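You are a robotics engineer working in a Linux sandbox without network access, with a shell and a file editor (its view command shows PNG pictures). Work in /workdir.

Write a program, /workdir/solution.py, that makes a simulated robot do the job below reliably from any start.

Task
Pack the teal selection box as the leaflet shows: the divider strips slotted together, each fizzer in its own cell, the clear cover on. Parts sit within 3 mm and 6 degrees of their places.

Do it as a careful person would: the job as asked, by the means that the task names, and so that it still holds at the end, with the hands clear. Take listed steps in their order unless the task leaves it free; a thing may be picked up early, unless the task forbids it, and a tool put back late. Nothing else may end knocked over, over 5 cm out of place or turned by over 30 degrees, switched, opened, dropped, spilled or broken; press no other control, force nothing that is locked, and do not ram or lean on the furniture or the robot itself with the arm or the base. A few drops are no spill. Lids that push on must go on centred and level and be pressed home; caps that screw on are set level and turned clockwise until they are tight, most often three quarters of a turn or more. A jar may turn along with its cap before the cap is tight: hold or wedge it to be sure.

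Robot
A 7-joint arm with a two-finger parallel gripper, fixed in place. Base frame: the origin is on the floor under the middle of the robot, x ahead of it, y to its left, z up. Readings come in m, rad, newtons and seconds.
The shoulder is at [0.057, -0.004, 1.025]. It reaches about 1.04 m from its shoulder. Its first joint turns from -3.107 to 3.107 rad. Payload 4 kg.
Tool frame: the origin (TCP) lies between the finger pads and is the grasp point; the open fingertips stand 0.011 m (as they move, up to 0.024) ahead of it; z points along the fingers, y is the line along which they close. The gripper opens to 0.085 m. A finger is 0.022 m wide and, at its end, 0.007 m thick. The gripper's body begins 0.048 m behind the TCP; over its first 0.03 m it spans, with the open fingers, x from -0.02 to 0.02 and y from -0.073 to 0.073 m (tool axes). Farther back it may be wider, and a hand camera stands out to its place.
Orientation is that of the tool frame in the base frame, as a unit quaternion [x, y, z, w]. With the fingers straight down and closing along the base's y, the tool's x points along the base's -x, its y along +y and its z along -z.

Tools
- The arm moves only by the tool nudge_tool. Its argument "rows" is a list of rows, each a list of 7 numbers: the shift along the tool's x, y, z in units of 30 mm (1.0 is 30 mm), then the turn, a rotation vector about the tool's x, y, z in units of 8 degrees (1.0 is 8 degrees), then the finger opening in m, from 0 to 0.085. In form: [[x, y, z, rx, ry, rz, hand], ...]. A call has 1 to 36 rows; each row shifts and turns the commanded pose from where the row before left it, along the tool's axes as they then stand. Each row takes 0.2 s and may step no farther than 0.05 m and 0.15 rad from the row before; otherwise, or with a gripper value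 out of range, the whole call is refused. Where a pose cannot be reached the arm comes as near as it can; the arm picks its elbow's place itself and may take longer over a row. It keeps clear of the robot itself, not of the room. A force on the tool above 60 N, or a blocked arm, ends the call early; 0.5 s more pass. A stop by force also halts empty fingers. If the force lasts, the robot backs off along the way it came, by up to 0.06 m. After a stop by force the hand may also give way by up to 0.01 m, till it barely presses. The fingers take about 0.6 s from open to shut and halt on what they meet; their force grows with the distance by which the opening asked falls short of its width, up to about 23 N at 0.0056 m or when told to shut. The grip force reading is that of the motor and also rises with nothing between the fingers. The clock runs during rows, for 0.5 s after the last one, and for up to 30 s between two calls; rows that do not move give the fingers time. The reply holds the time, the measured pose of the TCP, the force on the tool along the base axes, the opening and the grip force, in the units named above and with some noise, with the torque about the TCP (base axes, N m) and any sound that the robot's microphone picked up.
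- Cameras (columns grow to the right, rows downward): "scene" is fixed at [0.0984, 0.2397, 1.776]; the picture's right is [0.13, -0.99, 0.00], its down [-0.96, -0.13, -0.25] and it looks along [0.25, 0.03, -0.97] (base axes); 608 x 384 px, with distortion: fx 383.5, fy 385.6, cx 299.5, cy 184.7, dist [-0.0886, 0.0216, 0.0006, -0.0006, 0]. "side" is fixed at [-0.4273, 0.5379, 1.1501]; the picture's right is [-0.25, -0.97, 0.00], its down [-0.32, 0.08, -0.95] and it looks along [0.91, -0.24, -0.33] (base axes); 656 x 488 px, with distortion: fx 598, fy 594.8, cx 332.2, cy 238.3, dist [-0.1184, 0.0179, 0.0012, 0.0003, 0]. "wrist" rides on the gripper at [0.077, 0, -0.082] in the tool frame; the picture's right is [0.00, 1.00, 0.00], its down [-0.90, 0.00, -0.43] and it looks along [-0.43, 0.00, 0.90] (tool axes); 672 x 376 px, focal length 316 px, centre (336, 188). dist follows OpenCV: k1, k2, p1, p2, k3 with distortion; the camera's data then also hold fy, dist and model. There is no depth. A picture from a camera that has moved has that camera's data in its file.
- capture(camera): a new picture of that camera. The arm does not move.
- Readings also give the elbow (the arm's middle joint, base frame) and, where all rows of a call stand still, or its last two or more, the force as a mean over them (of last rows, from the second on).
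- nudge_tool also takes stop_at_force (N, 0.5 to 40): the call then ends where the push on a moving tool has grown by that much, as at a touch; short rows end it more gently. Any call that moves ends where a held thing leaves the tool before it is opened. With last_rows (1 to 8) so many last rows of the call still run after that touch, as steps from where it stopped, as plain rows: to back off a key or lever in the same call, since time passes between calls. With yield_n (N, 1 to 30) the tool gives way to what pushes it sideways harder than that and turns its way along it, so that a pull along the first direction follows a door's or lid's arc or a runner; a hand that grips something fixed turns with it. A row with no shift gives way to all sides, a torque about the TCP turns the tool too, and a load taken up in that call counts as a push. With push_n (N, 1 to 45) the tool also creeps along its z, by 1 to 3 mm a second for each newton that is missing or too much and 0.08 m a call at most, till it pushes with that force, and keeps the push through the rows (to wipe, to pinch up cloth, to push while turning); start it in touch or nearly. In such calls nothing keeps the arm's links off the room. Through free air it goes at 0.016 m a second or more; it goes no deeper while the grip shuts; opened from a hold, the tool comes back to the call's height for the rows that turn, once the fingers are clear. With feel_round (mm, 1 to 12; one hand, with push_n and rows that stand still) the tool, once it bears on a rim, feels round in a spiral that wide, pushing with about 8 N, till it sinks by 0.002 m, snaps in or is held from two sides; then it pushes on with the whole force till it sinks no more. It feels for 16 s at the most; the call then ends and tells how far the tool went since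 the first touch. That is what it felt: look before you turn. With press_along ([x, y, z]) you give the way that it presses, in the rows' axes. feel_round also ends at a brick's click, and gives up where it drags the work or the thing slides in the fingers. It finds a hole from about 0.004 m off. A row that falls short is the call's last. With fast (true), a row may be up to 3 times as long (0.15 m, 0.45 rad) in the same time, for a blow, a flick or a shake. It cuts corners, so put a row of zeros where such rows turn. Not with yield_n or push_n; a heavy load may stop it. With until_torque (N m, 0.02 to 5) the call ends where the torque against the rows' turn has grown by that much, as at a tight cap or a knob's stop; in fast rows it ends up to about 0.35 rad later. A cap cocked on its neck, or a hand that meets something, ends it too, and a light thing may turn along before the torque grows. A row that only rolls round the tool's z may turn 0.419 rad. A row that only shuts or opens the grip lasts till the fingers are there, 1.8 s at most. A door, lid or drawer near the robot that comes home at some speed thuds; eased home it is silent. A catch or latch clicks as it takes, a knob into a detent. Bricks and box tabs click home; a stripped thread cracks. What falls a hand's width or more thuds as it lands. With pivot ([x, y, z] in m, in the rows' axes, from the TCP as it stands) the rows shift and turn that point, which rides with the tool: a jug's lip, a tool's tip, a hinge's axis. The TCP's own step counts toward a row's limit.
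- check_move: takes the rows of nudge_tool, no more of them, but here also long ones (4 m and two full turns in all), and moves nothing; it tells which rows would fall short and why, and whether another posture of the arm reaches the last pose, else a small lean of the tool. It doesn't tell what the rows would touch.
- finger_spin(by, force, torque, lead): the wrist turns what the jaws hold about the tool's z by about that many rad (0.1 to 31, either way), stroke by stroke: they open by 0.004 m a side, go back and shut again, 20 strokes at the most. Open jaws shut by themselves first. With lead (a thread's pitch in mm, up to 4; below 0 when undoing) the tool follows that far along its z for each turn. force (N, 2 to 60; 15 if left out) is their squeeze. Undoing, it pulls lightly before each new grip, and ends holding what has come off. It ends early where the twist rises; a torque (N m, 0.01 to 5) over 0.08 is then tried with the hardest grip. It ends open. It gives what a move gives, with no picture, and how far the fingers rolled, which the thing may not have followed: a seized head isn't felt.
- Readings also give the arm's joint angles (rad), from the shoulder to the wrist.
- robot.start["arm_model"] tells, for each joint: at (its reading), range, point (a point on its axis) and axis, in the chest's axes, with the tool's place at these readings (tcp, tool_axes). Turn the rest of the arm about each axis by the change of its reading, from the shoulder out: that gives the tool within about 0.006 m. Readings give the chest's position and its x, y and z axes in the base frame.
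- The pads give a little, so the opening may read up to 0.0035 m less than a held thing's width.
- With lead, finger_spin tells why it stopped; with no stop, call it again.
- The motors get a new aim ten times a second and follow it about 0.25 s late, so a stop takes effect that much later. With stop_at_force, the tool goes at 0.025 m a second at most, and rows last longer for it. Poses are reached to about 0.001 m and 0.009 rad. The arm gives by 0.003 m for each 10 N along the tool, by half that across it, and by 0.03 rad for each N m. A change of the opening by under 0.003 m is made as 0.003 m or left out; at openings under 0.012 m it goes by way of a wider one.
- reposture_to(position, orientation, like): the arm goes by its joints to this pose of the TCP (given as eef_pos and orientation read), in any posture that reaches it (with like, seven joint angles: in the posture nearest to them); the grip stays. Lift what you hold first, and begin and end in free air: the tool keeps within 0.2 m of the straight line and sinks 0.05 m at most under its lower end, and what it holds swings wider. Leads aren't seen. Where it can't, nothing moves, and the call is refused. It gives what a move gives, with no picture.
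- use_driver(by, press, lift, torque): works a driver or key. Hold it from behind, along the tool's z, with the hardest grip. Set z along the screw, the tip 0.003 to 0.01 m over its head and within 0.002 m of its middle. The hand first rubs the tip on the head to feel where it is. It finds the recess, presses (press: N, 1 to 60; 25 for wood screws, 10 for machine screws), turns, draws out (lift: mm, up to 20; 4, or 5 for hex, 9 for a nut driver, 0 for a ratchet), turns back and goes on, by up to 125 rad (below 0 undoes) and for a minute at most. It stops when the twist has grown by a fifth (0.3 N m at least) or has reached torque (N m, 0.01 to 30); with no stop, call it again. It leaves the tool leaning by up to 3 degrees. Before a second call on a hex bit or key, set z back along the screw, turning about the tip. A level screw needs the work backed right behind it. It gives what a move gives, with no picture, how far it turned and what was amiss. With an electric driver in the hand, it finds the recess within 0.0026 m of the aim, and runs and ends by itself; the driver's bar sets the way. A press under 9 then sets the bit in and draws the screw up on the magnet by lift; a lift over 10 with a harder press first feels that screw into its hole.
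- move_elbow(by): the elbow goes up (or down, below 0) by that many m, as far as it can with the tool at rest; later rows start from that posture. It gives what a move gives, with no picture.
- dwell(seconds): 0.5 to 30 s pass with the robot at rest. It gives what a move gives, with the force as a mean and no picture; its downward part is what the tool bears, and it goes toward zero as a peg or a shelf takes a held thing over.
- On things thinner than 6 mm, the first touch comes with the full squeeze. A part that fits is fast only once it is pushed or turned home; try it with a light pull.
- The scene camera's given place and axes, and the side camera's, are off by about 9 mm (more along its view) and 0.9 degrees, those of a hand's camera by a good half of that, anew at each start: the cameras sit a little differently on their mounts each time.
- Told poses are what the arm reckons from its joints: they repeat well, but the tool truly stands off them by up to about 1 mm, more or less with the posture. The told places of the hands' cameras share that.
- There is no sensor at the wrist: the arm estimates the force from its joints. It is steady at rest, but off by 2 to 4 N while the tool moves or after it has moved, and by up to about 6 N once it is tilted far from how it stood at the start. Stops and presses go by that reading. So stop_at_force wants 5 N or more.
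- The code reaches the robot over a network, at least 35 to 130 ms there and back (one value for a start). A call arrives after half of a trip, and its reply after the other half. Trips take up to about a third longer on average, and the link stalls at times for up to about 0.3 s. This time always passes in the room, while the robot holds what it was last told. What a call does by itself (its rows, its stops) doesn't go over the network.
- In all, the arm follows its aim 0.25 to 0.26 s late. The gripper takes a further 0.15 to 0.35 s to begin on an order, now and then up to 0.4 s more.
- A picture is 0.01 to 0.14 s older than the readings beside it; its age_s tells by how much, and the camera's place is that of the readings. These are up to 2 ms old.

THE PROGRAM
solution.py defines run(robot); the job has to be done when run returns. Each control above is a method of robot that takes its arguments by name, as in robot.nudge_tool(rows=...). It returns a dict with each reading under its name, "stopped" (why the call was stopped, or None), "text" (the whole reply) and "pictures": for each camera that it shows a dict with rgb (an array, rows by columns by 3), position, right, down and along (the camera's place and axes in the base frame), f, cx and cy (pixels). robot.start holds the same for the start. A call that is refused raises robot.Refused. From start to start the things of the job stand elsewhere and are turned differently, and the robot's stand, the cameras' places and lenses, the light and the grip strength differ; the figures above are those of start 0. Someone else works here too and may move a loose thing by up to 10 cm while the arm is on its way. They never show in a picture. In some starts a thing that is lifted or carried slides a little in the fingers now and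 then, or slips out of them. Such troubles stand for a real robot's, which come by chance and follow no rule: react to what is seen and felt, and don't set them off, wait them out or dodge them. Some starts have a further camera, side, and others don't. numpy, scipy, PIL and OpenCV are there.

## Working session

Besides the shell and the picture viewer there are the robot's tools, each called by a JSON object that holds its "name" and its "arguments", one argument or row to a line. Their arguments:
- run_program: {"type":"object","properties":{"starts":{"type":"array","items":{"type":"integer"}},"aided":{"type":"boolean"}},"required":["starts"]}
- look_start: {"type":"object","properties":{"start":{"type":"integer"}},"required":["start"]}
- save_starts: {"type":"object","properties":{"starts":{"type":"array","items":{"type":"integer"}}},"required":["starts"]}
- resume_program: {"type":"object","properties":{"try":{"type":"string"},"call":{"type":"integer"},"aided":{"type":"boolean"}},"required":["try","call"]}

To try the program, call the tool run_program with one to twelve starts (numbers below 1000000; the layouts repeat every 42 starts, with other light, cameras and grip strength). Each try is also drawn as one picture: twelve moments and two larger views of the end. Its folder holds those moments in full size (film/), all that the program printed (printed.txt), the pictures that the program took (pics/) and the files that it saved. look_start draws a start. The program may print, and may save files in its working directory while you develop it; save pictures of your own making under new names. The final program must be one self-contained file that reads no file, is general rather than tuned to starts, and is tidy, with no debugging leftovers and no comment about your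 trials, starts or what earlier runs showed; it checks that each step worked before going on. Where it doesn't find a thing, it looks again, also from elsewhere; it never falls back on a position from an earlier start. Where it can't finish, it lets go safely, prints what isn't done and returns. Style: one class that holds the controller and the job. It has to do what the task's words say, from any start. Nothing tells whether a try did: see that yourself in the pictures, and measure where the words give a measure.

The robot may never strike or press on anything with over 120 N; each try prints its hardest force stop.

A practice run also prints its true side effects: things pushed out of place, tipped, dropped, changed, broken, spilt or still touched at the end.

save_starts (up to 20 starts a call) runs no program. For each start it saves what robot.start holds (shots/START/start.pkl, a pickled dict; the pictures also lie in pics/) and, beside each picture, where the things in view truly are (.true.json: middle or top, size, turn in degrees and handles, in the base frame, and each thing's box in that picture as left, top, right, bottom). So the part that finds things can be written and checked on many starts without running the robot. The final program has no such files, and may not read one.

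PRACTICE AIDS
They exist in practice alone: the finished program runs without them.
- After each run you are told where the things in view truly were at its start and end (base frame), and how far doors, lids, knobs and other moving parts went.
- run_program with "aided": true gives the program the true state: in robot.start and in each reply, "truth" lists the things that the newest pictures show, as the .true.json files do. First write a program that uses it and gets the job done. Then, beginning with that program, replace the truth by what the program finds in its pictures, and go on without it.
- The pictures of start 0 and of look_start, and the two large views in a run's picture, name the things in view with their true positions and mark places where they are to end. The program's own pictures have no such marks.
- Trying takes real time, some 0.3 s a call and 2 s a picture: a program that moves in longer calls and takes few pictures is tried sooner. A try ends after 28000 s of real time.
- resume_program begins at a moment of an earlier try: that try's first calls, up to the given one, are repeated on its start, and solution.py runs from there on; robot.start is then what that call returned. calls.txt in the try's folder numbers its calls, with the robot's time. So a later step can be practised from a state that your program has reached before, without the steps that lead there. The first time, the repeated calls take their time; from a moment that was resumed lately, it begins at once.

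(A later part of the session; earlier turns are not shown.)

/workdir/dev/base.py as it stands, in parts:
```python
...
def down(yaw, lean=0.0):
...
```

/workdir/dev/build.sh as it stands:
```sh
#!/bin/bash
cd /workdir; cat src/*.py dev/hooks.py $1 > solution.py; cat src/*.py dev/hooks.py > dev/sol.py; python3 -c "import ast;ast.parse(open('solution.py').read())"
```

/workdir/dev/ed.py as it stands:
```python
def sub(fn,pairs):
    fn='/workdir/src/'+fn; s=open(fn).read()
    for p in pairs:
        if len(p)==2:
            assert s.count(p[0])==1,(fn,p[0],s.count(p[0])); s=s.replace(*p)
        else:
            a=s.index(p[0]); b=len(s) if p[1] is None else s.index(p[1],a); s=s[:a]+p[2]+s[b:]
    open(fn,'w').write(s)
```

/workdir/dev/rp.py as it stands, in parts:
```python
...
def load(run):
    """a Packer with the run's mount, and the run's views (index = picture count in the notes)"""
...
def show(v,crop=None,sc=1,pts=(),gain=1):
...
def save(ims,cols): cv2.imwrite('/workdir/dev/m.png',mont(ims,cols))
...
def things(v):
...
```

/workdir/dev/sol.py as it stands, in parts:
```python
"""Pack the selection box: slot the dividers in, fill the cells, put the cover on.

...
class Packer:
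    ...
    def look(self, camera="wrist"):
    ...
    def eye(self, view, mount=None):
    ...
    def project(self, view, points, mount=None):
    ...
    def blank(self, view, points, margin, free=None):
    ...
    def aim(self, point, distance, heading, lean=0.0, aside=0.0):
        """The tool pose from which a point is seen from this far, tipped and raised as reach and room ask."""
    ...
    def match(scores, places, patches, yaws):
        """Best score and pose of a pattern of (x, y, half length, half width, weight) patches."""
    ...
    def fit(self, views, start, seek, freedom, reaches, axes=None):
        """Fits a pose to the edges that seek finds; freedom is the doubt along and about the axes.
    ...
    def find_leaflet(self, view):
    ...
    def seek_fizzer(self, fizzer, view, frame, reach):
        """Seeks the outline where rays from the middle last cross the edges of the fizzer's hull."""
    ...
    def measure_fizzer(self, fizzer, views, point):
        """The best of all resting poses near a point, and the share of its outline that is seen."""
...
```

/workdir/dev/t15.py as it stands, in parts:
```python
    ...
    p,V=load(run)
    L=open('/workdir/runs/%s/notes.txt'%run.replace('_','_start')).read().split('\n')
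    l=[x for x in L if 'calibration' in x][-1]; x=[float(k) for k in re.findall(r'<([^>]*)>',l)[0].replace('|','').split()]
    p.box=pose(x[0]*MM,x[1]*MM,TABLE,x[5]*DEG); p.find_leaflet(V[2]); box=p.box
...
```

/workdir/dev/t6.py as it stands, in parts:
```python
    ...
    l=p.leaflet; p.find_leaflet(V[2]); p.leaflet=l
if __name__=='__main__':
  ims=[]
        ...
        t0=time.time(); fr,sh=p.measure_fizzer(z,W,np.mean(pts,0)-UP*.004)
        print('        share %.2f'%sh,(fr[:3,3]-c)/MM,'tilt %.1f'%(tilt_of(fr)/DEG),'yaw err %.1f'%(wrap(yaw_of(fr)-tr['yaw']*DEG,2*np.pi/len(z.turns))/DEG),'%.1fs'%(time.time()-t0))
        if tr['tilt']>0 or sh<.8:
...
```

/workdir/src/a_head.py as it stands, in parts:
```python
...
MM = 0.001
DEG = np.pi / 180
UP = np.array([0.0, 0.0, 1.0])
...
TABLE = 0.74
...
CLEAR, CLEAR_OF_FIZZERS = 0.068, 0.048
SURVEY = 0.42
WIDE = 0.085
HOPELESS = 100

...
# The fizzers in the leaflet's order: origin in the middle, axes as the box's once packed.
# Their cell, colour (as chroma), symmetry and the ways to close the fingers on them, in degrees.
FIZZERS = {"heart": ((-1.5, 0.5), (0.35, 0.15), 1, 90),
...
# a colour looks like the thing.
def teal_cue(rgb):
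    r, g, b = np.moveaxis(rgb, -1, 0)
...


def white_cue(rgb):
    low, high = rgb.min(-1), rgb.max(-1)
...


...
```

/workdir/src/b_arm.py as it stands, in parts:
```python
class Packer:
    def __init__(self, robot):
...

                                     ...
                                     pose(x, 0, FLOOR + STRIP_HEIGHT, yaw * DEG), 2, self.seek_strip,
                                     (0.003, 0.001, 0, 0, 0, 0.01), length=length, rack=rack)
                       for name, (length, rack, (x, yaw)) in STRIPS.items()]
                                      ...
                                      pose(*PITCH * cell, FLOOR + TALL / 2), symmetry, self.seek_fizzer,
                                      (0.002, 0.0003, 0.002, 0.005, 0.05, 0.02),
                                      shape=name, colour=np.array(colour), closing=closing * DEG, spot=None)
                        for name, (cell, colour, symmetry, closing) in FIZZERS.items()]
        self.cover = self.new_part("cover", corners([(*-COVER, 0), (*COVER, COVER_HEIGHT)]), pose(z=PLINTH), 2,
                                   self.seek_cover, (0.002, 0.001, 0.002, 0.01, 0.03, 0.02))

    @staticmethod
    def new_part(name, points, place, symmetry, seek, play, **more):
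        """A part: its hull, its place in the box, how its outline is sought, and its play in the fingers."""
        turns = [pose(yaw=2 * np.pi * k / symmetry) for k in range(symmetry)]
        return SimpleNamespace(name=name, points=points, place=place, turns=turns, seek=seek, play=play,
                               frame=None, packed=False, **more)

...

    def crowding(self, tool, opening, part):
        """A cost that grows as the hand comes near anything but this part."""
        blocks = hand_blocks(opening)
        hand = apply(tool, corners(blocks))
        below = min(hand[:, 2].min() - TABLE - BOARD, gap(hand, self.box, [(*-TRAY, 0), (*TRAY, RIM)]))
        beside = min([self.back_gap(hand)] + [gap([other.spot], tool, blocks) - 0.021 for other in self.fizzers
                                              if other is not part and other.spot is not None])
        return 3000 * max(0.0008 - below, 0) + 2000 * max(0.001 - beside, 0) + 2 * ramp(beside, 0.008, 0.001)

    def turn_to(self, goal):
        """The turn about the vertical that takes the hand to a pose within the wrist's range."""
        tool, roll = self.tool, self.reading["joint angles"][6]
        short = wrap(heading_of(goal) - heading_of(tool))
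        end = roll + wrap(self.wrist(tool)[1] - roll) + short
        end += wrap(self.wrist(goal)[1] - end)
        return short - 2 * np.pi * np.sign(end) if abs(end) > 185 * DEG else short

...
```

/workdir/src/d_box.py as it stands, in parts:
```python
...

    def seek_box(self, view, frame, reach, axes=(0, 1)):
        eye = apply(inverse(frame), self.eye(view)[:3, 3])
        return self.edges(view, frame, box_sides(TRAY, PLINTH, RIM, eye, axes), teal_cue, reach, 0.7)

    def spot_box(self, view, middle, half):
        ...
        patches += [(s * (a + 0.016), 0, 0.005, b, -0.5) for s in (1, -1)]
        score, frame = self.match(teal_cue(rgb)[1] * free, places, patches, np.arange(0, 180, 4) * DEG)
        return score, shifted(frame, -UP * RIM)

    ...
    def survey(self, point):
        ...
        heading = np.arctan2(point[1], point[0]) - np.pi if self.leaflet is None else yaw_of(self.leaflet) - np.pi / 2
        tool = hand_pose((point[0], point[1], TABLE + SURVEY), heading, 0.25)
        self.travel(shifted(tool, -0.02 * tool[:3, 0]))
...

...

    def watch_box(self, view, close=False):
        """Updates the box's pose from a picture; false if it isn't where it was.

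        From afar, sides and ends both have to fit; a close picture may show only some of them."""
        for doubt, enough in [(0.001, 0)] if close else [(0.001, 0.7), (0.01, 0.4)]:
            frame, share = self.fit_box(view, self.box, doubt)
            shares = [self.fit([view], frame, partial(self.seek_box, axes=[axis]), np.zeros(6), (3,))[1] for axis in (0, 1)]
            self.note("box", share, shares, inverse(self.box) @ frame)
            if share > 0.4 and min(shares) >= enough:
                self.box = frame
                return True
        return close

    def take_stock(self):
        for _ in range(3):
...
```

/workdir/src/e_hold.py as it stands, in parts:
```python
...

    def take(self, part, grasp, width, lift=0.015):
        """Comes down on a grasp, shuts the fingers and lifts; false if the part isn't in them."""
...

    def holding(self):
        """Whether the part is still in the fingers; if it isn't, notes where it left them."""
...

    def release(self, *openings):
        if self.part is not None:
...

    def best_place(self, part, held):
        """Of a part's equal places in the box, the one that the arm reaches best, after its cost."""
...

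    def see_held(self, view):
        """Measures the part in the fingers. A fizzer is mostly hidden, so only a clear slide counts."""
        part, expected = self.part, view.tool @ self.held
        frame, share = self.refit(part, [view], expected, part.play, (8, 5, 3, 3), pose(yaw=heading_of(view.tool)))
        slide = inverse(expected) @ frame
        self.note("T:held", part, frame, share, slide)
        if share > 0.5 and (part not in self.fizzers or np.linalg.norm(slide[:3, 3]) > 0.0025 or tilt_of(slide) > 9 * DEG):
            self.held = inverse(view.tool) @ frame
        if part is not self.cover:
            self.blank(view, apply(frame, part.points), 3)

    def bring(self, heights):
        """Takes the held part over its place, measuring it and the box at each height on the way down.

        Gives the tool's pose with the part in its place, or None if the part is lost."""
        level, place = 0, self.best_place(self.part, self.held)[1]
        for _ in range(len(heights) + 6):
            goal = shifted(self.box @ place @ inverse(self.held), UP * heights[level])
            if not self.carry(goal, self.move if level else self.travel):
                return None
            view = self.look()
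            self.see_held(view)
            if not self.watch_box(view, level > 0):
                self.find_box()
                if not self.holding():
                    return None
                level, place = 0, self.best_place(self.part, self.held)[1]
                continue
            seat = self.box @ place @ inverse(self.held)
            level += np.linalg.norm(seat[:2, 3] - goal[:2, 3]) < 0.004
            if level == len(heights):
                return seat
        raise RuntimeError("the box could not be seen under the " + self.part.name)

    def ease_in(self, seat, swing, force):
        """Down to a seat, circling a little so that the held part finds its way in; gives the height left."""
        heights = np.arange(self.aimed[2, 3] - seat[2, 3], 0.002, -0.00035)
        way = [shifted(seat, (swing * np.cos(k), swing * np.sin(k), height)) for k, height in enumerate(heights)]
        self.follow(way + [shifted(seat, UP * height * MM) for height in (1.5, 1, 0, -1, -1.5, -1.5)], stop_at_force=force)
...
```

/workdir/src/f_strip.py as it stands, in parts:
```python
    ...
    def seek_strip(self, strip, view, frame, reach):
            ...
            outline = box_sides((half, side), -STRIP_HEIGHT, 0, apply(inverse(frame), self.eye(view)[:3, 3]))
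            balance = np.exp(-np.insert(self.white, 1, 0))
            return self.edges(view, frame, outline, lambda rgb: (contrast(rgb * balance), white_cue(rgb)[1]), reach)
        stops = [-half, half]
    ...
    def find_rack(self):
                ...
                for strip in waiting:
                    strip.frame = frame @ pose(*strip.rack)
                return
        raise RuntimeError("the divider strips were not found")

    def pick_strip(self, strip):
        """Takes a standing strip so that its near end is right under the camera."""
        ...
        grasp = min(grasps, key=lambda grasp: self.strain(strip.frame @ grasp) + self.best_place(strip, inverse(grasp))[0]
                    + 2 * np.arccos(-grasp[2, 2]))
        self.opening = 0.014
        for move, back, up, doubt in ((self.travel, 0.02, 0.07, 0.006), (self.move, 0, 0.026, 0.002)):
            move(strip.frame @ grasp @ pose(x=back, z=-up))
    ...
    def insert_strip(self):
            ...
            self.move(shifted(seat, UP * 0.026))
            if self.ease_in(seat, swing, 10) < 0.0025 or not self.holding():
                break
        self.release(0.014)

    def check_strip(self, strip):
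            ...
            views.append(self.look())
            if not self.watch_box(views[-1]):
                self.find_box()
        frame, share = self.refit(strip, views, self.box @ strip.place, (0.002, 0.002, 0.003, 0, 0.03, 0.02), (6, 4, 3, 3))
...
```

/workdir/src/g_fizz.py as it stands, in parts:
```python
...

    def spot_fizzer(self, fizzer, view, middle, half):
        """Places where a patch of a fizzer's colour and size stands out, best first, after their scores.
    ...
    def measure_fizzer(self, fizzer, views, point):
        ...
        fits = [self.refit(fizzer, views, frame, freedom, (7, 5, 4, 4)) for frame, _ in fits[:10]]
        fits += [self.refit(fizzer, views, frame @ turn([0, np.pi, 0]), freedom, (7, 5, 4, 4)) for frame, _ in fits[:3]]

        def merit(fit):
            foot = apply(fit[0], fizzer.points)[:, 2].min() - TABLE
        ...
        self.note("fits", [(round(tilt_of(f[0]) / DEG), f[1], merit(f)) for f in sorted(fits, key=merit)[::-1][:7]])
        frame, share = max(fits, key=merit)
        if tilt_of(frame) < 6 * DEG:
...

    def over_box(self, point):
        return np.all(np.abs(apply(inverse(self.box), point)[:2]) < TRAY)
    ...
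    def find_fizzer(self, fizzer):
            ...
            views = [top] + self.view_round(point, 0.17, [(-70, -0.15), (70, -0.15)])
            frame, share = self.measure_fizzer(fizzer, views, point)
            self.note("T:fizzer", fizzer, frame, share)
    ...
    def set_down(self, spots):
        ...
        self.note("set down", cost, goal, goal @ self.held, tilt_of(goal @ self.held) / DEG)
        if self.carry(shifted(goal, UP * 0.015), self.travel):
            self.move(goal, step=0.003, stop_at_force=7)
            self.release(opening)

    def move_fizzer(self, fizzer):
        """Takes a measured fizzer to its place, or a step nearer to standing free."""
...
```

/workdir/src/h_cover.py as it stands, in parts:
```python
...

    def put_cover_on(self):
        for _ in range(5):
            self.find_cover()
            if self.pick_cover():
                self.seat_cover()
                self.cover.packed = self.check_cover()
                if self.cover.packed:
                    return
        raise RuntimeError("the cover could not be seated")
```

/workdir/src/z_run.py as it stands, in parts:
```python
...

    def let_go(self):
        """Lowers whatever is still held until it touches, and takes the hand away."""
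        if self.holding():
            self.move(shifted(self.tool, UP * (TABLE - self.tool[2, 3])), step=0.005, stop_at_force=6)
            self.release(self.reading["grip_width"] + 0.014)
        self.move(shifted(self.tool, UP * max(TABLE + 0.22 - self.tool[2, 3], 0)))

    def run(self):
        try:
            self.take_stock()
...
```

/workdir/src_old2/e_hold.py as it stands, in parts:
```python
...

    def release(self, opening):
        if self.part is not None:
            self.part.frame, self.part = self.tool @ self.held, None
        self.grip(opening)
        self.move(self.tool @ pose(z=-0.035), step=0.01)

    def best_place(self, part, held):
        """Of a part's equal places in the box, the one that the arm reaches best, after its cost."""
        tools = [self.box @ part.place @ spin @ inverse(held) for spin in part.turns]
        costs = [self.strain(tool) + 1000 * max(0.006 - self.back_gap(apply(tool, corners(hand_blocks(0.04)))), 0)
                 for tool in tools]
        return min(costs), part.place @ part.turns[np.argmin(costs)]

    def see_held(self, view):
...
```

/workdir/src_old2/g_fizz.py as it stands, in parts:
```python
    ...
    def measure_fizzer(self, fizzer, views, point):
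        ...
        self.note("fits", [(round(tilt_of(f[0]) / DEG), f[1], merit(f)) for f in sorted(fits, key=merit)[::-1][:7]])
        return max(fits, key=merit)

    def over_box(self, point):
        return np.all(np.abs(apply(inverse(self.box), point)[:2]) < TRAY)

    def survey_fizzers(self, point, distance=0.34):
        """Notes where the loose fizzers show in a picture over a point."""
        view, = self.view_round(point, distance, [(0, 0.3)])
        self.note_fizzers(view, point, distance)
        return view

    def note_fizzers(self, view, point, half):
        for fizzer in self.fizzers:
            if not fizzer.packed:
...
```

```bash
cd /workdir; rm -rf src_old3; cp -r src src_old3; cd dev; cat > e1.py <<'E'
from ed import sub
sub('a_head.py',[
('# Their cell, colour (as chroma), symmetry and the ways to close the fingers on them, in degrees.','TALL = ',
'''# Their cell, colour (as chroma), symmetry, the line to close the fingers along, and how far
# they turn as the fingers open (both in degrees).
FIZZERS = {"heart": ((-1.5, 0.5), (0.35, 0.15), 1, 90, -4),
           "star": ((-0.5, 0.5), (0.06, -0.54), 5, 90, 0),
           "egg": ((0.5, 0.5), (-0.27, 0.27), 1, 0, 0),
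           "round": ((1.5, 0.5), (0.3, -0.31), 12, 0, 0),
           "clover": ((-1.5, -0.5), (-0.34, -0.235), 4, 45, 0),
           "flower": ((-0.5, -0.5), (0.105, 0.36), 6, 0, -3),
           "square": ((0.5, -0.5), (0.55, 0.02), 4, 0, 0),
           "hexagon": ((1.5, -0.5), (-0.02, 0.01), 6, 0, 0)}
'''),
('def teal_cue(rgb):','def white_cue','''def teal_cue(rgb, least=0.02):
    r, g, b = np.moveaxis(rgb, -1, 0)
    return (g + b) / 2 - r, ramp((np.minimum(g, b) - r) / (r + g + b + 12), least, least + 0.07)


'''),
('SURVEY = 0.42\n','SURVEY, SURVEY_LADEN = 0.42, 0.26\n'),
])
sub('b_arm.py',[
('''                                      (0.002, 0.0003, 0.002, 0.005, 0.05, 0.02),
                                      shape=name, colour=np.array(colour), closing=closing * DEG, spot=None)
                        for name, (cell, colour, symmetry, closing) in FIZZERS.items()]''',
'''                                      shape=name, colour=np.array(colour), closing=closing * DEG, twist=twist * DEG, spot=None)
                        for name, (cell, colour, symmetry, closing, twist) in FIZZERS.items()]'''),
('(0.003, 0.001, 0, 0, 0, 0.01), length','play=(0.003, 0.001, 0, 0, 0, 0.01), length'),
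('self.seek_cover, (0.002,','self.seek_cover, play=(0.002,'),
('''seek, play, **more):
        """A part: its hull, its place in the box, how its outline is sought, and its play in the fingers."""''',
'''seek, **more):
        """A part: its hull, its place in the box, the turns that leave it alike, and how its outline is sought."""'''),
('''seek=seek, play=play,
                               frame=None, packed=False, **more)''','''seek=seek,
                               frame=None, packed=False, misses=[], **more)'''),
('    def crowding','    def turn_to','''    def crowding(self, tool, opening, part):
        """A cost that grows as the hand comes near anything but this part, or near a grasp that missed it."""
        blocks = hand_blocks(opening)
        hand = apply(tool, corners(blocks))
        below = min(hand[:, 2].min() - TABLE - BOARD, gap(hand, self.box, [(*-TRAY, 0), (*TRAY, RIM)]))
        beside = [self.back_gap(hand)] + [gap([other.spot], tool, blocks) - 0.021 for other in self.fizzers
                                          if other is not part and other.spot is not None]
        if self.cover is not part and self.cover.frame is not None:
            beside += [gap(hand, self.cover.frame, self.cover.points[[0, -1]]),
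                       gap(apply(self.cover.frame, self.cover.points), tool, blocks)]
        missed = sum(np.abs((tool - miss) * (1, 1, 1, 50)).max() < 0.25 for miss in part.misses)
        return (3000 * max(0.0008 - below, 0) + 2000 * max(0.001 - min(beside), 0)
                + 2 * ramp(min(beside), 0.008, 0.001) + 3 * missed)

'''),
])
sub('d_box.py',[
('    def seek_box','        eye = apply(inverse(frame), self.eye(view)[:3, 3])\n','''    def balanced(self, rgb):
        return rgb * np.exp(-np.insert(self.white, 1, 0))

    def box_cue(self, rgb):
        """Teal, which is paler when seen through the held cover."""
        return teal_cue(self.balanced(rgb), -0.02) if self.part is self.cover else teal_cue(rgb)

    def seek_box(self, view, frame, reach):
'''),
('box_sides(TRAY, PLINTH, RIM, eye, axes), teal_cue, reach, 0.7)','box_sides(TRAY, PLINTH, RIM, eye), self.box_cue, reach, 0.7)'),
('self.match(teal_cue(rgb)[1] * free','self.match(self.box_cue(rgb)[1] * free'),
('TABLE + SURVEY), heading, 0.25)','TABLE + (SURVEY if self.part is None else SURVEY_LADEN)), heading, 0.25)'),
('    def watch_box','    def take_stock','''    def watch_box(self, view, close=False):
        """Updates the box's pose from a picture; false if it isn't where it was.

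        A close picture may show too little of the box, and then only serves to refine its pose."""
        frame, share = self.fit_box(view, self.box, 0.001)
        if share < 0.8 and not close:
            frame, share = max([(frame, share), self.fit_box(view, self.box)], key=lambda fit: fit[1] + 0.05 * (fit[0] is frame))
        self.note("box", share, inverse(self.box) @ frame)
        if share > 0.5:
            self.box = frame
        return share > 0.5 or close

'''),
])
sub('e_hold.py',[
('    def take(','    def holding','''    def descend(self, part, grasp):
        """Comes down on a grasp; false if something is in the way."""
        self.move(grasp @ pose(z=-0.02))
        self.move(grasp, grasp, step=0.004, stop_at_force=8)
        self.note("at grasp", inverse(grasp) @ self.tool)
        self.held = inverse(self.tool) @ part.frame
        self.held[1, 3] = (inverse(grasp) @ part.frame)[1, 3]
        return np.linalg.norm(self.tool[:3, 3] - grasp[:3, 3]) < 0.003

    def take(self, part, grasp, width):
        """Grips a part and lifts it; false if it isn't in the fingers then."""
        opening = self.opening
        if not (self.descend(part, grasp) and max(width - 0.006, MM) < self.grip(0) < width + 0.004):
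            self.note("missed", self.reading["grip_width"], width)
            part.misses.append(grasp)
            self.release(opening)
            return False
        self.part = part
        self.note("T:gripped", part, self.tool @ self.held, self.reading["grip_width"], width, self.reading["finger_force"], self.held)
        self.move(shifted(self.aimed, UP * 0.015), step=0.005)
        return self.holding()

'''),
('    def release','    def best_place','''    def release(self, opening):
        if self.part is not None:
            self.part.frame, self.part = self.tool @ self.held, None
        self.grip(opening)
        self.move(self.aimed @ pose(z=-0.035), step=0.01)

    def put_down(self, goal, opening):
        """Carries the held part over a pose of the tool, lowers it until it touches and lets go."""
        if self.carry(shifted(goal, UP * 0.015), self.travel):
            self.move(goal, step=0.003, stop_at_force=7)
            self.release(opening)

'''),
('    def see_held','    def ease_in','''    def see_held(self, view):
        """Measures a strip or the cover in the fingers, and masks what a held part hides."""
        part = self.part
        if part not in self.fizzers:
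            frame, share = self.refit(part, [view], view.tool @ self.held, part.play, (8, 5, 3, 3), pose(yaw=heading_of(view.tool)))
            self.note("T:held", part, frame, share, inverse(view.tool @ self.held) @ frame)
            if share > 0.5:
                self.held = inverse(view.tool) @ frame
        else:
            self.note("T:held", part, view.tool @ self.held, 1, np.eye(4))
        if part is not self.cover:
            self.blank(view, apply(view.tool @ self.held, part.points), 5)

    def bring(self, heights):
        """Takes the held part over its place, measuring it and the box at each height on the way down.

        Gives the tool's pose with the part in its place, or None if the part is lost."""
        level, unmoved, place = 0, False, self.best_place(self.part, self.held)[1]
        for _ in range(len(heights) + 6):
            goal = shifted(self.box @ place @ inverse(self.held), UP * heights[level])
            if not self.carry(goal, self.move if level else self.travel):
                return None
            view, before = self.look(), self.box
            self.see_held(view)
            if not self.watch_box(view, level > 0 or unmoved):
                self.find_box()
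                if not self.holding():
                    return None
                unmoved = np.linalg.norm(self.box[:3, 3] - before[:3, 3]) < 0.004
                place = self.best_place(self.part, self.held)[1]
                continue
            seat = self.box @ place @ inverse(self.held)
            level += np.linalg.norm(seat[:2, 3] - goal[:2, 3]) < 0.004
            if level == len(heights):
                return seat
        raise RuntimeError("the box could not be seen under the " + self.part.name)

'''),
])
sub('f_strip.py',[
('''            balance = np.exp(-np.insert(self.white, 1, 0))
''',''),
('contrast(rgb * balance)','contrast(self.balanced(rgb))'),
('''                    strip.frame = frame @ pose(*strip.rack)
''','''                    strip.frame = frame @ pose(*strip.rack)
                score, frame = self.spot_cover(view, point, 0.3, BOARD)
                self.note("T:cover spot", self.cover, frame, score)
                self.cover.frame = frame if score > 0.45 else None
'''),
('''                    + 2 * np.arccos(-grasp[2, 2]))
        self.opening = 0.014
''','''                    + self.crowding(strip.frame @ grasp, NARROW, strip) + 2 * np.arccos(-grasp[2, 2]))
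        self.opening = NARROW
'''),
('< 0.0025 or not self.holding():','< 0.008 or not self.holding():'),
('self.release(0.014)','self.release(NARROW)'),
])
sub('a_head.py',[('WIDE = 0.085\n','WIDE, NARROW = 0.085, 0.012\n')])
sub('g_fizz.py',[
('''        fits += [self.refit(fizzer, views, frame @ turn([0, np.pi, 0]), freedom, (7, 5, 4, 4)) for frame, _ in fits[:3]]
''','''        fits += [self.refit(fizzer, views, frame @ turn([0, np.pi, 0]), freedom, (7, 5, 4, 4)) for frame, _ in fits[:3]]
        fits = [self.settle(fizzer, views, *fit) for fit in fits]
'''),
('        frame, share = max(fits, key=merit)','    def over_box','''        return max(fits, key=merit)

    def settle(self, fizzer, views, frame, share):
        """Fits a pose again with the fizzer's axis upright or level, if it is nearly so."""
        off = wrap(tilt_of(frame), np.pi / 2)
        if abs(off) > 9 * DEG:
            return frame, share
        axes = pose(yaw=np.arctan2(frame[1, 2], frame[0, 2]))
        roll = 0.1 if abs(frame[2, 2]) < 0.5 else 0
        start = nudged(frame, np.r_[0, 0, 0, -off * axes[:3, 1]])
        return self.refit(fizzer, views, start, (0.002, 0.002, 0.001, roll, 0, 0.05), (5, 4, 3), axes)

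'''),
('''        if self.carry(shifted(goal, UP * 0.015), self.travel):
            self.move(goal, step=0.003, stop_at_force=7)
            self.release(opening)
''','''        self.put_down(goal, opening)
'''),
('    def move_fizzer',None,'''    def slide_fizzer(self, fizzer, grasp, width):
        """Slides a fizzer that stands in its cell to its place, held lightly by its top."""
        if self.descend(fizzer, grasp):
            self.grip(width - 0.002)
            goal = self.box @ self.best_place(fizzer, self.held)[1] @ inverse(self.held)
            goal[2, 3] = self.aimed[2, 3]
            self.move(goal, goal, step=0.003, stop_at_force=10)
            fizzer.frame = self.tool @ self.held
        else:
            fizzer.misses.append(grasp)
        self.release(width + 0.007)

    def place_fizzer(self, width):
        """Lowers the held fizzer into its cell as far as the fingers can go, and lets go."""
        self.held = self.held @ pose(yaw=self.part.twist)
        seat = self.bring([0.047])
        if seat is not None:
            tips = apply(seat, corners(hand_blocks(width)))[:, 2].min()
            goal = shifted(seat, UP * max(TABLE + RIM + 0.0007 - tips, 0))
            self.move(shifted(goal, UP * 0.03), shifted(goal, UP * 0.028), step=0.008)
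            self.move(goal, goal, step=0.004, stop_at_force=7)
            self.note("placed", inverse(seat) @ self.tool, inverse(goal) @ self.tool)
            if self.holding():
                self.release(width + 0.007)

    def move_fizzer(self, fizzer):
        """Takes a measured fizzer to its place, or a step nearer to standing free."""
        grasp, width, opening, direct = self.plan_grasp(fizzer)
        held = inverse(grasp) @ fizzer.frame
        spots = None if direct else self.bare_spots()
        self.opening = opening
        self.travel(grasp @ pose(z=-0.05))
        frame, share = self.refit(fizzer, [self.look()], fizzer.frame, (0.001, 0.001, 0, 0, 0, 0.02), (5, 4, 3), pose())
        self.note("T:before grasp", fizzer, frame, share, inverse(fizzer.frame) @ frame)
        if share < 0.5:
            return
        fizzer.frame, grasp = frame, frame @ inverse(held)
        if direct and self.in_cell(fizzer) and tilt_of(frame) < DEG and frame[2, 3] < TABLE + FLOOR + TALL / 2 + 0.004:
            self.slide_fizzer(fizzer, grasp, width)
        elif self.take(fizzer, grasp, width):
            if direct:
                self.place_fizzer(width)
            else:
                self.set_down(spots)

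    def in_cell(self, fizzer):
        """Whether a fizzer was last known to be in or over its own cell."""
        return (fizzer.frame is not None
                and np.all(np.abs(apply(inverse(self.box @ fizzer.place), fizzer.frame[:3, 3])[:2]) < PITCH / 2))

    def see_in_cell(self, fizzer, view):
        """Measures a fizzer in a picture from over its cell; false if it doesn't stand there."""
        place = self.box @ fizzer.place
        starts = [place] + [shifted(place, (spot - place[:3, 3]) * (1, 1, 0)) @ pose(yaw=yaw)
                            for _, spot in self.spot_fizzer(fizzer, view, place[:3, 3], 0.06)[:1] for yaw in (0, 0.3, -0.3)]
        frame, share = max((self.refit(fizzer, [view], start, (0.003, 0.003, 0, 0, 0, 0.1), (8, 5, 4, 3)) for start in starts),
                           key=lambda fit: fit[1])
        self.note("check", fizzer.name, share)
        fizzer.frame, fizzer.spot = frame, frame[:3, 3]
        return share > 0.85

    def view_box(self, place, distance):
        """A picture from over a place in the box, wherever the box is now."""
        self.opening = WIDE
        for _ in range(3):
            self.travel(self.aim((self.box @ place)[:3, 3], distance, heading_of(self.tool), 0.35))
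            view = self.look()
            if self.watch_box(view):
                return view
            self.find_box()
        raise RuntimeError("the box could not be seen from above")

    def sits_within(self, fizzer, share):
        """Whether a fizzer is within this share of what is allowed."""
        length, angle = self.misplacement(fizzer)
        return length < share * 0.003 and angle < share * 6 * DEG

    def pack_fizzer(self, fizzer):
        for attempt in range(10):
            if not (self.in_cell(fizzer) and self.see_in_cell(fizzer, self.view_box(fizzer.place, 0.165))):
                self.find_fizzer(fizzer)
            fizzer.packed = self.sits_within(fizzer, 0.7 if attempt < 4 else 0.85)
            if fizzer.packed:
                return
            self.move_fizzer(fizzer)
            fizzer.spot = fizzer.frame[:3, 3]
        raise RuntimeError("the " + fizzer.name + " could not be put in its place")

    def fill_cells(self):
        """Packs the fizzers, then looks over each half of the box and mends what has shifted."""
        for _ in range(3):
            for fizzer in self.fizzers:
                if not fizzer.packed:
                    self.pack_fizzer(fizzer)
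            for half in (-PITCH[0], PITCH[0]):
                view = self.view_box(pose(half, 0, RIM), 0.19)
                for fizzer in self.fizzers:
                    if fizzer.place[0, 3] * half > 0:
                        fizzer.packed = self.see_in_cell(fizzer, view) and self.sits_within(fizzer, 0.87)
            if all(fizzer.packed for fizzer in self.fizzers):
                return
        raise RuntimeError("the fizzers did not stay in their places")
'''),
])
sub('h_cover.py',[
('        self.watch_box(views[-1])\n',''),
('    def put_cover_on',None,'''    def put_cover_on(self):
        """Seats the cover. One that has come down askew is put back, so that the fizzers can be checked again."""
        home = None
        for _ in range(6):
            self.find_cover()
            fallen = self.over_box(self.cover.frame[:3, 3]) and home is not None
            if not fallen:
                home = self.cover.frame
            if not self.pick_cover():
                continue
            if fallen:
                self.put_down(min((home @ spin @ inverse(self.held) for spin in self.cover.turns), key=self.strain), BOW + 0.016)
                if not self.over_box(self.cover.frame[:3, 3]):
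                    self.fill_cells()
                continue
            self.seat_cover()
            self.cover.packed = self.check_cover()
            if self.cover.packed:
                return
        raise RuntimeError("the cover could not be seated")
'''),
])
sub('z_run.py',[
('    def let_go','    def run(self)','''    def let_go(self):
        """Puts whatever is still held back where it was taken, and takes the hand away."""
        if self.holding():
            self.travel(shifted(self.part.frame @ inverse(self.held), UP * 0.025))
            self.move(shifted(self.tool, -UP * 0.03), step=0.004, stop_at_force=7)
            self.release(self.reading["grip_width"] + 0.012)
        self.move(shifted(self.tool, UP * max(TABLE + 0.22 - self.tool[2, 3], 0)))

'''),
])
E
python3 e1.py && cd .. && dev/build.sh && grep -n "partial" src/*.py; cd dev; python3 t6.py 2>&1 | grep -v "^fits" | tail -100 | cut -c1-150 | grep share
```

```text
src/a_head.py:6:from functools import partial
src/e_hold.py:5:        return self.fit(views, start, partial(part.seek, part), freedom, reaches, axes)
        share 0.97 [ 0.711 -0.099 -0.035] tilt 0.0 yaw err -0.1 1.6s
        share 0.97 [-0.915 -0.204  0.443] tilt 0.0 yaw err -0.2 0.7s
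        share 0.86 [ 0.552 -0.244  0.282] tilt 90.0 yaw err 0.6 1.5s
        share 0.91 [ 0.09  -0.835  0.169] tilt 0.0 yaw err 13.6 0.6s
        share 0.98 [ 0.109 -0.298 -0.433] tilt 0.0 yaw err -0.2 0.7s
        share 0.96 [ 0.042 -0.641  0.485] tilt 0.0 yaw err 0.2 0.6s
        share 0.98 [ 0.548 -0.337  0.279] tilt 0.0 yaw err -0.0 0.7s
        share 0.91 [-0.111 -0.612 -0.32 ] tilt 0.0 yaw err 0.3 0.6s
        share 0.87 [1.166 0.274 0.397] tilt 0.0 yaw err -0.0 2.3s
        share 0.98 [-0.672 -1.653 -0.244] tilt 0.0 yaw err -0.3 1.0s
        share 0.90 [ 0.814 -0.751 -0.367] tilt 90.0 yaw err 0.6 2.1s
        share 0.98 [0.901 0.088 0.342] tilt 0.0 yaw err 13.0 0.8s
        share 0.92 [ 1.749 -0.942  0.373] tilt 0.0 yaw err 0.1 1.0s
        share 0.89 [ 1.637 -0.411 -0.407] tilt 16.4 yaw err -0.3 0.7s
        share 0.98 [ 0.408 -0.328 -0.426] tilt 0.0 yaw err -0.4 1.0s
        share 0.97 [ 0.476 -0.919 -0.219] tilt 0.0 yaw err 0.6 0.9s
        share 0.99 [-0.018 -0.767  0.382] tilt 0.0 yaw err -0.2 1.7s
        share 0.96 [-1.334 -0.648 -0.574] tilt 0.0 yaw err 0.1 0.9s
        share 0.99 [-0.352 -0.653  0.693] tilt 0.0 yaw err 1.2 1.9s
        share 0.96 [-0.32  -0.438 -0.204] tilt 0.0 yaw err 1.1 0.5s
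        share 0.95 [-0.039 -0.808 -0.54 ] tilt 0.0 yaw err -0.4 0.6s
        share 0.99 [-0.157 -0.433 -0.001] tilt 13.3 yaw err 0.3 0.6s
        share 0.85 [ 0.352 -0.321  1.106] tilt 90.0 yaw err -0.8 0.7s
        share 0.97 [ 0.025 -0.526  0.095] tilt 0.0 yaw err -0.2 0.7s
        share 0.98 [ 1.338 -0.325 -0.334] tilt 14.4 yaw err -0.1 2.0s
        share 0.95 [ 0.146 -1.626 -0.102] tilt 0.0 yaw err -0.1 0.8s
        share 1.00 [ 0.964 -0.169  0.218] tilt 0.0 yaw err 0.3 1.4s
        share 0.98 [ 0.653 -0.133 -0.105] tilt 0.0 yaw err 5.7 0.8s
        share 0.95 [ 0.981 -0.743 -0.483] tilt 0.0 yaw err 0.3 1.0s
        share 0.96 [ 1.302 -0.461 -0.109] tilt 0.0 yaw err 0.2 0.9s
        share 0.62 [ 2.54  -2.952  8.699] tilt 0.0 yaw err 2.8 0.9s
        share 0.96 [ 0.242  0.008 -0.541] tilt 0.0 yaw err -0.4 0.9s
        share 0.96 [ 0.799 -0.091 -0.371] tilt 0.0 yaw err 0.5 2.3s
        share 0.93 [-1.108 -0.596 -0.836] tilt 15.2 yaw err 1.8 0.8s
        share 0.99 [ 0.113 -0.08   0.182] tilt 0.0 yaw err 2.2 2.1s
        share 0.99 [ 0.147 -0.256 -0.148] tilt 0.0 yaw err 3.4 0.8s
        share 0.95 [ 0.307  0.612 -0.692] tilt 0.0 yaw err 0.3 1.0s
        share 0.99 [ 0.344 -0.412  0.204] tilt 0.0 yaw err 0.1 0.8s
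        share 0.95 [ 0.566 -0.026 -0.759] tilt 17.8 yaw err -0.6 0.7s
        share 0.98 [-0.241 -0.099 -0.535] tilt 14.9 yaw err 0.7 0.5s
        share 0.99 [-0.006 -1.356 -0.187] tilt 0.0 yaw err -0.3 1.9s
        share 0.93 [-0.545 -1.944  0.178] tilt 0.0 yaw err 0.0 0.7s
        share 1.00 [ 0.376 -0.308  0.295] tilt 0.0 yaw err -0.1 1.4s
        share 0.99 [ 0.02  -0.46  -0.504] tilt 0.0 yaw err -5.9 0.5s
        share 0.97 [ 0.677 -0.532 -0.651] tilt 0.0 yaw err -0.2 0.6s
        share 0.93 [ 0.315 -1.064 -0.637] tilt 22.6 yaw err 3.6 0.5s
        share 0.96 [ 0.159 -0.347 -0.515] tilt 0.0 yaw err 0.1 0.6s
        share 0.99 [ 0.309 -1.196  0.109] tilt 0.0 yaw err 0.2 0.6s
```

```bash
cd /workdir/dev; cat > t16.py <<'E'
from rp import *
import re
def state(run):
    p,V=load(run)
    L=open('/workdir/runs/%s/notes.txt'%run.replace('_','_start')).read().split('\n')
    l=[x for x in L if 'calibration' in x][-1]; x=[float(k) for k in re.findall(r'<([^>]*)>',l)[0].replace('|','').split()]
    p.box=pose(x[0]*MM,x[1]*MM,TABLE,x[5]*DEG); p.find_leaflet(V[2]); return p,V,L
if __name__=='__main__':
  ims=[]
  for run,name,idx in (('014_67','square',(79,80,81)),('014_67','square',(84,85,86)),('012_25','square',(107,108,109)),('014_43','egg',(64,65,66))):
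    p,V,L=state(run); z=[f for f in p.fizzers if f.shape==name][0]; W=[V[i] for i in idx]; tr=things(W[0])[name]; c=np.array(tr['centre'])
    fr,sh=p.measure_fizzer(z,W,c+UP*.005)
    print('   share %.2f'%sh,(fr[:3,3]-c)/MM,'tilt %.1f'%(tilt_of(fr)/DEG),tr['tilt'])
    for v in W:
        x=p.project(v,fr[:3,3]).astype(int); pts,px,n,ok,seen=p.seek_fizzer(z,v,fr,3)
        ims.append(show(v,(x[0]-56,x[1]-56,x[0]+56,x[1]+56),3,[(p.project(v,apply(fr,pts))[seen],(255,255,0)),(px[ok&seen],(0,255,0))],1.3)[:330,:330])
  save(ims,3)
E
python3 t16.py
```

```text
fits [[90 0.79 0.78] [90 0.78 0.74] [0 0.69 0.72] [0 0.69 0.72] [0 0.69 0.72] [0 0.69 0.72] [10 0.68 0.70]]
   share 0.79 [-0.808 -0.823 -0.287] tilt 90.0 90
fits [[14 0.74 0.77] [90 0.73 0.73] [0 0.69 0.66] [90 0.72 0.66] [0 0.69 0.66] [165 0.70 0.64] [0 0.55 0.58]]
   share 0.74 [-2.54   0.869  5.357] tilt 13.8 90
fits [[90 0.78 0.78] [90 0.72 0.72] [90 0.72 0.72] [13 0.72 0.69] [13 0.71 0.69] [0 0.64 0.67] [0 0.64 0.67]]
   share 0.78 [ 0.062 -0.607  0.177] tilt 90.0 90
fits [[29 0.49 0.50] [19 0.53 0.50] [19 0.52 0.49] [0 0.50 0.47] [0 0.49 0.46] [0 0.49 0.46] [0 0.47 0.44]]
   share 0.49 [ 0.721 -3.613  8.275] tilt 28.6 0
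```

View /workdir/dev/m.png

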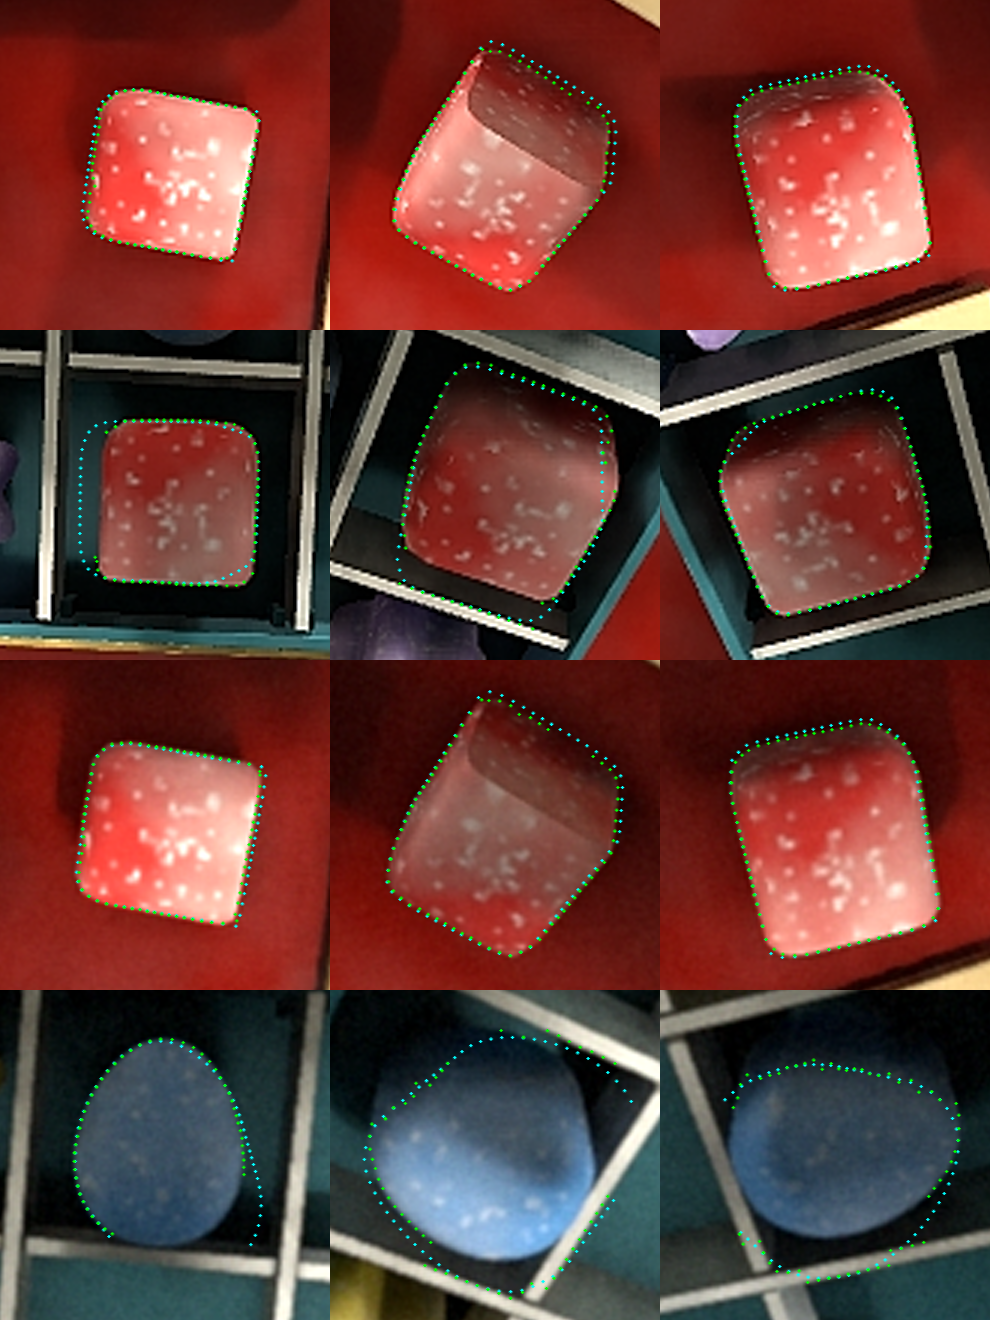

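```bash
cd /workdir/dev; cat > t17.py <<'E'
from t16 import *
sol.Packer.note=lambda *a:None
def mask(p,v,m):
    for s in p.strips: p.blank(v,apply(p.box@s.place,s.points[1::2]),m)
    for a,b in (((-1,-1),(1,-1)),((1,-1),(1,1)),((1,1),(-1,1)),((-1,1),(-1,-1))):
        if m>10: pass
cases=[]
for d in sorted(glob.glob('/workdir/runs/01[234]_*')):
    run=d.split('/')[-1].replace('start','')
    try: p,V,L=state(run)
    except Exception as e: continue
    for l in L:
        w=l.split()
        if len(w)>3 and w[1]=='fizzer':
            i=int(w[0].split('/')[1]); T=things(V[i]); name=w[2]
            if name not in T or 'selection box' not in T or 'leads' in l: continue
            b=T['selection box']; box=pose(*b['centre'][:2],TABLE,b['yaw']*DEG); c=np.array(T[name]['centre'])
            if np.all(np.abs(apply(inverse(box),c)[:2])<TRAY) and all(v.tool is not None and np.linalg.norm(p.eye(v)[:3,3]-c)<.25 for v in V[i-2:i+1]): cases.append((run,name,i,box))
print(len(cases))
for run,name,i,box in cases:
    out=[]
    for m in (0,2,3):
        p,V,L=state(run); z=[f for f in p.fizzers if f.shape==name][0]; W=V[i-2:i+1]; tr=things(W[-1])[name]; c=np.array(tr['centre'])
        p.box=box; p.watch_box(W[0])
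        if m:
            for v in W: mask(p,v,m)
        fr,sh=p.measure_fizzer(z,W,c+UP*.005)
        out.append('%.2f %s tilt %3.0f'%(sh,np.round((fr[:3,3]-c)/MM,0),tilt_of(fr)/DEG))
    print(run,name,i,tr['tilt'],'|',' | '.join(out))
E
python3 t17.py
```

```text
22
012_0 heart 48 0 | 0.86 [-1.  2. -0.] tilt   0 | 0.85 [-1.  2. -0.] tilt   0 | 0.86 [-1.  2. -0.] tilt   0
012_0 heart 57 90 | 0.89 [-0.  1.  1.] tilt  90 | 0.90 [-0.  1.  1.] tilt  90 | 0.90 [-0.  1.  1.] tilt  90
012_0 heart 62 90 | 0.93 [-1.  1.  1.] tilt  90 | 0.93 [-1.  1.  1.] tilt  90 | 0.93 [-1.  1.  1.] tilt  90
012_0 heart 67 90 | 0.90 [-0.  1.  1.] tilt  90 | 0.90 [-0.  1.  1.] tilt  90 | 0.90 [-0.  1.  1.] tilt  90
012_0 heart 72 90 | 0.88 [-1.  0.  1.] tilt  90 | 0.90 [-1.  0.  1.] tilt  90 | 0.90 [-1.  0.  1.] tilt  90
012_0 heart 77 90 | 0.90 [-1.  0.  1.] tilt  90 | 0.90 [-1.  0.  1.] tilt  90 | 0.90 [-1.  0.  1.] tilt  90
012_25 heart 48 0 | 0.89 [ 1. -1.  0.] tilt   0 | 0.89 [ 1. -1.  0.] tilt   0 | 0.89 [ 1. -1.  0.] tilt   0
012_25 clover 83 0 | 0.90 [ 1. -0. -0.] tilt   0 | 0.89 [ 1. -0. -0.] tilt   0 | 0.90 [ 1. -0. -0.] tilt   0
012_25 clover 90 0 | 0.89 [ 0. -0. -0.] tilt   0 | 0.89 [ 0. -0. -0.] tilt   0 | 0.89 [ 0. -0. -0.] tilt   0
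012_3 heart 48 0 | 0.88 [-1.  0. -1.] tilt   0 | 0.88 [-1.  0. -1.] tilt   0 | 0.88 [-1.  0. -1.] tilt   0
014_42 hexagon 102 0 | 0.87 [ 1.  1. -1.] tilt   0 | 0.91 [ 1.  1. -1.] tilt   0 | 0.91 [ 1.  1. -1.] tilt   0
014_42 hexagon 107 0 | 0.93 [ 1.  1. -1.] tilt   0 | 0.93 [ 1.  1. -1.] tilt   0 | 0.93 [ 1.  1. -1.] tilt   0
014_43 egg 66 0 | 0.49 [ 1. -4.  8.] tilt  30 | 0.77 [ 2. -0. -1.] tilt   0 | 0.78 [ 2. -0. -1.] tilt   0
014_43 egg 70 0 | 0.57 [ 1. -4.  5.] tilt  30 | 0.82 [ 1.  0. -0.] tilt   0 | 0.82 [ 1.  0. -0.] tilt   0
014_43 egg 74 0 | 0.54 [ 2. -4.  4.] tilt  27 | 0.81 [ 2.  0. -1.] tilt   0 | 0.82 [ 2.  0. -1.] tilt   0
014_43 egg 79 0 | 0.57 [ 1. -4.  6.] tilt  30 | 0.77 [ 2. -0. -1.] tilt   0 | 0.78 [ 2. -0. -1.] tilt   0
014_43 egg 83 0 | 0.58 [ 1. -4.  6.] tilt  31 | 0.82 [ 2.  0. -0.] tilt   0 | 0.82 [ 2.  0. -0.] tilt   0
014_45 round 68 0 | 0.76 [-2. -1.  0.] tilt  17 | 0.87 [ 0. -1. -0.] tilt   0 | 0.87 [ 0. -1. -0.] tilt   0
014_45 round 72 0 | 0.87 [ 1. -0.  0.] tilt   0 | 0.86 [ 1. -0.  0.] tilt   0 | 0.87 [ 1. -0. -0.] tilt   0
014_45 square 94 0 | 0.82 [-0. -0. -0.] tilt   0 | 0.83 [-0. -0. -0.] tilt   0 | 0.83 [-0. -0. -0.] tilt   0
014_52 star 56 0 | 0.83 [ 1. -2. -0.] tilt   0 | 0.83 [ 1. -2.  0.] tilt   0 | 0.84 [ 1. -2.  0.] tilt   0
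014_67 square 86 90 | 0.74 [-3.  1.  5.] tilt  14 | 0.88 [-1. -1.  1.] tilt  90 | 0.88 [-1. -1.  1.] tilt  90
```

```bash
cd /workdir/dev; cat > e2.py <<'E'
from ed import sub
sub('g_fizz.py',[
('    def spot_fizzer','    def spot_fizzer','''    def mask_strips(self, view):
        """Hides the dividers' bright top edges, which would outshine the outline of a fizzer in a cell."""
        for strip in self.strips:
            self.blank(view, apply(self.box @ strip.place, strip.points[1::2]), 2)
        return view

'''),
('frame, share = self.measure_fizzer(fizzer, views, point)','frame, share = self.measure_fizzer(fizzer, [self.mask_strips(view) for view in views], point)'),
('''        frame, share = self.refit(fizzer, [self.look()], fizzer.frame, (0.001, 0.001, 0, 0, 0, 0.02), (5, 4, 3), pose())
''','''        view = self.mask_strips(self.look())
        frame, share = self.refit(fizzer, [view], fizzer.frame, (0.001, 0.001, 0, 0, 0, 0.02), (5, 4, 3), pose())
'''),
('    def see_in_cell',None,'''    def view_cell(self, fizzer):
        """A picture from over a fizzer's cell, wherever the box is now."""
        self.opening = WIDE
        for _ in range(3):
            self.travel(self.aim((self.box @ fizzer.place)[:3, 3], 0.165, heading_of(self.tool), 0.35))
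            view = self.look()
            if self.watch_box(view):
                return self.mask_strips(view)
            self.find_box()
        raise RuntimeError("the box could not be seen from above")

    def check_fizzer(self, fizzer):
        """Measures a fizzer in its cell; false if it doesn't stand there."""
        view = self.view_cell(fizzer)
        place = self.box @ fizzer.place
        starts = [place] + [shifted(place, (spot - place[:3, 3]) * (1, 1, 0)) @ pose(yaw=yaw)
                            for _, spot in self.spot_fizzer(fizzer, view, place[:3, 3], 0.06)[:1] for yaw in (0, 0.3, -0.3)]
        frame, share = max((self.refit(fizzer, [view], start, (0.003, 0.003, 0, 0, 0, 0.1), (8, 5, 4, 3)) for start in starts),
                           key=lambda fit: fit[1])
        self.note("check", fizzer.name, share)
        fizzer.frame, fizzer.spot = frame, frame[:3, 3]
        return share > 0.85

    def pack_fizzer(self, fizzer):
        """Works on a fizzer until it is seen well within 3 mm and 6 degrees of its place; true if it had to be moved."""
        for attempt in range(10):
            allowed = 0.85 if fizzer.packed or attempt > 3 else 0.7
            if not (self.in_cell(fizzer) and self.check_fizzer(fizzer)):
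                self.find_fizzer(fizzer)
            length, angle = self.misplacement(fizzer)
            fizzer.packed = length < allowed * 0.003 and angle < allowed * 6 * DEG
            if fizzer.packed:
                return attempt > 0
            self.move_fizzer(fizzer)
            fizzer.spot = fizzer.frame[:3, 3]
        raise RuntimeError("the " + fizzer.name + " could not be put in its place")

    def fill_cells(self):
        """Goes over all the fizzers until none needs moving."""
        for _ in range(4):
            if not any([self.pack_fizzer(fizzer) for fizzer in self.fizzers]):
                return
        raise RuntimeError("the fizzers did not stay in their places")
'''),
])
E
python3 e2.py && cd .. && dev/build.sh
```

```text
(no output)
```

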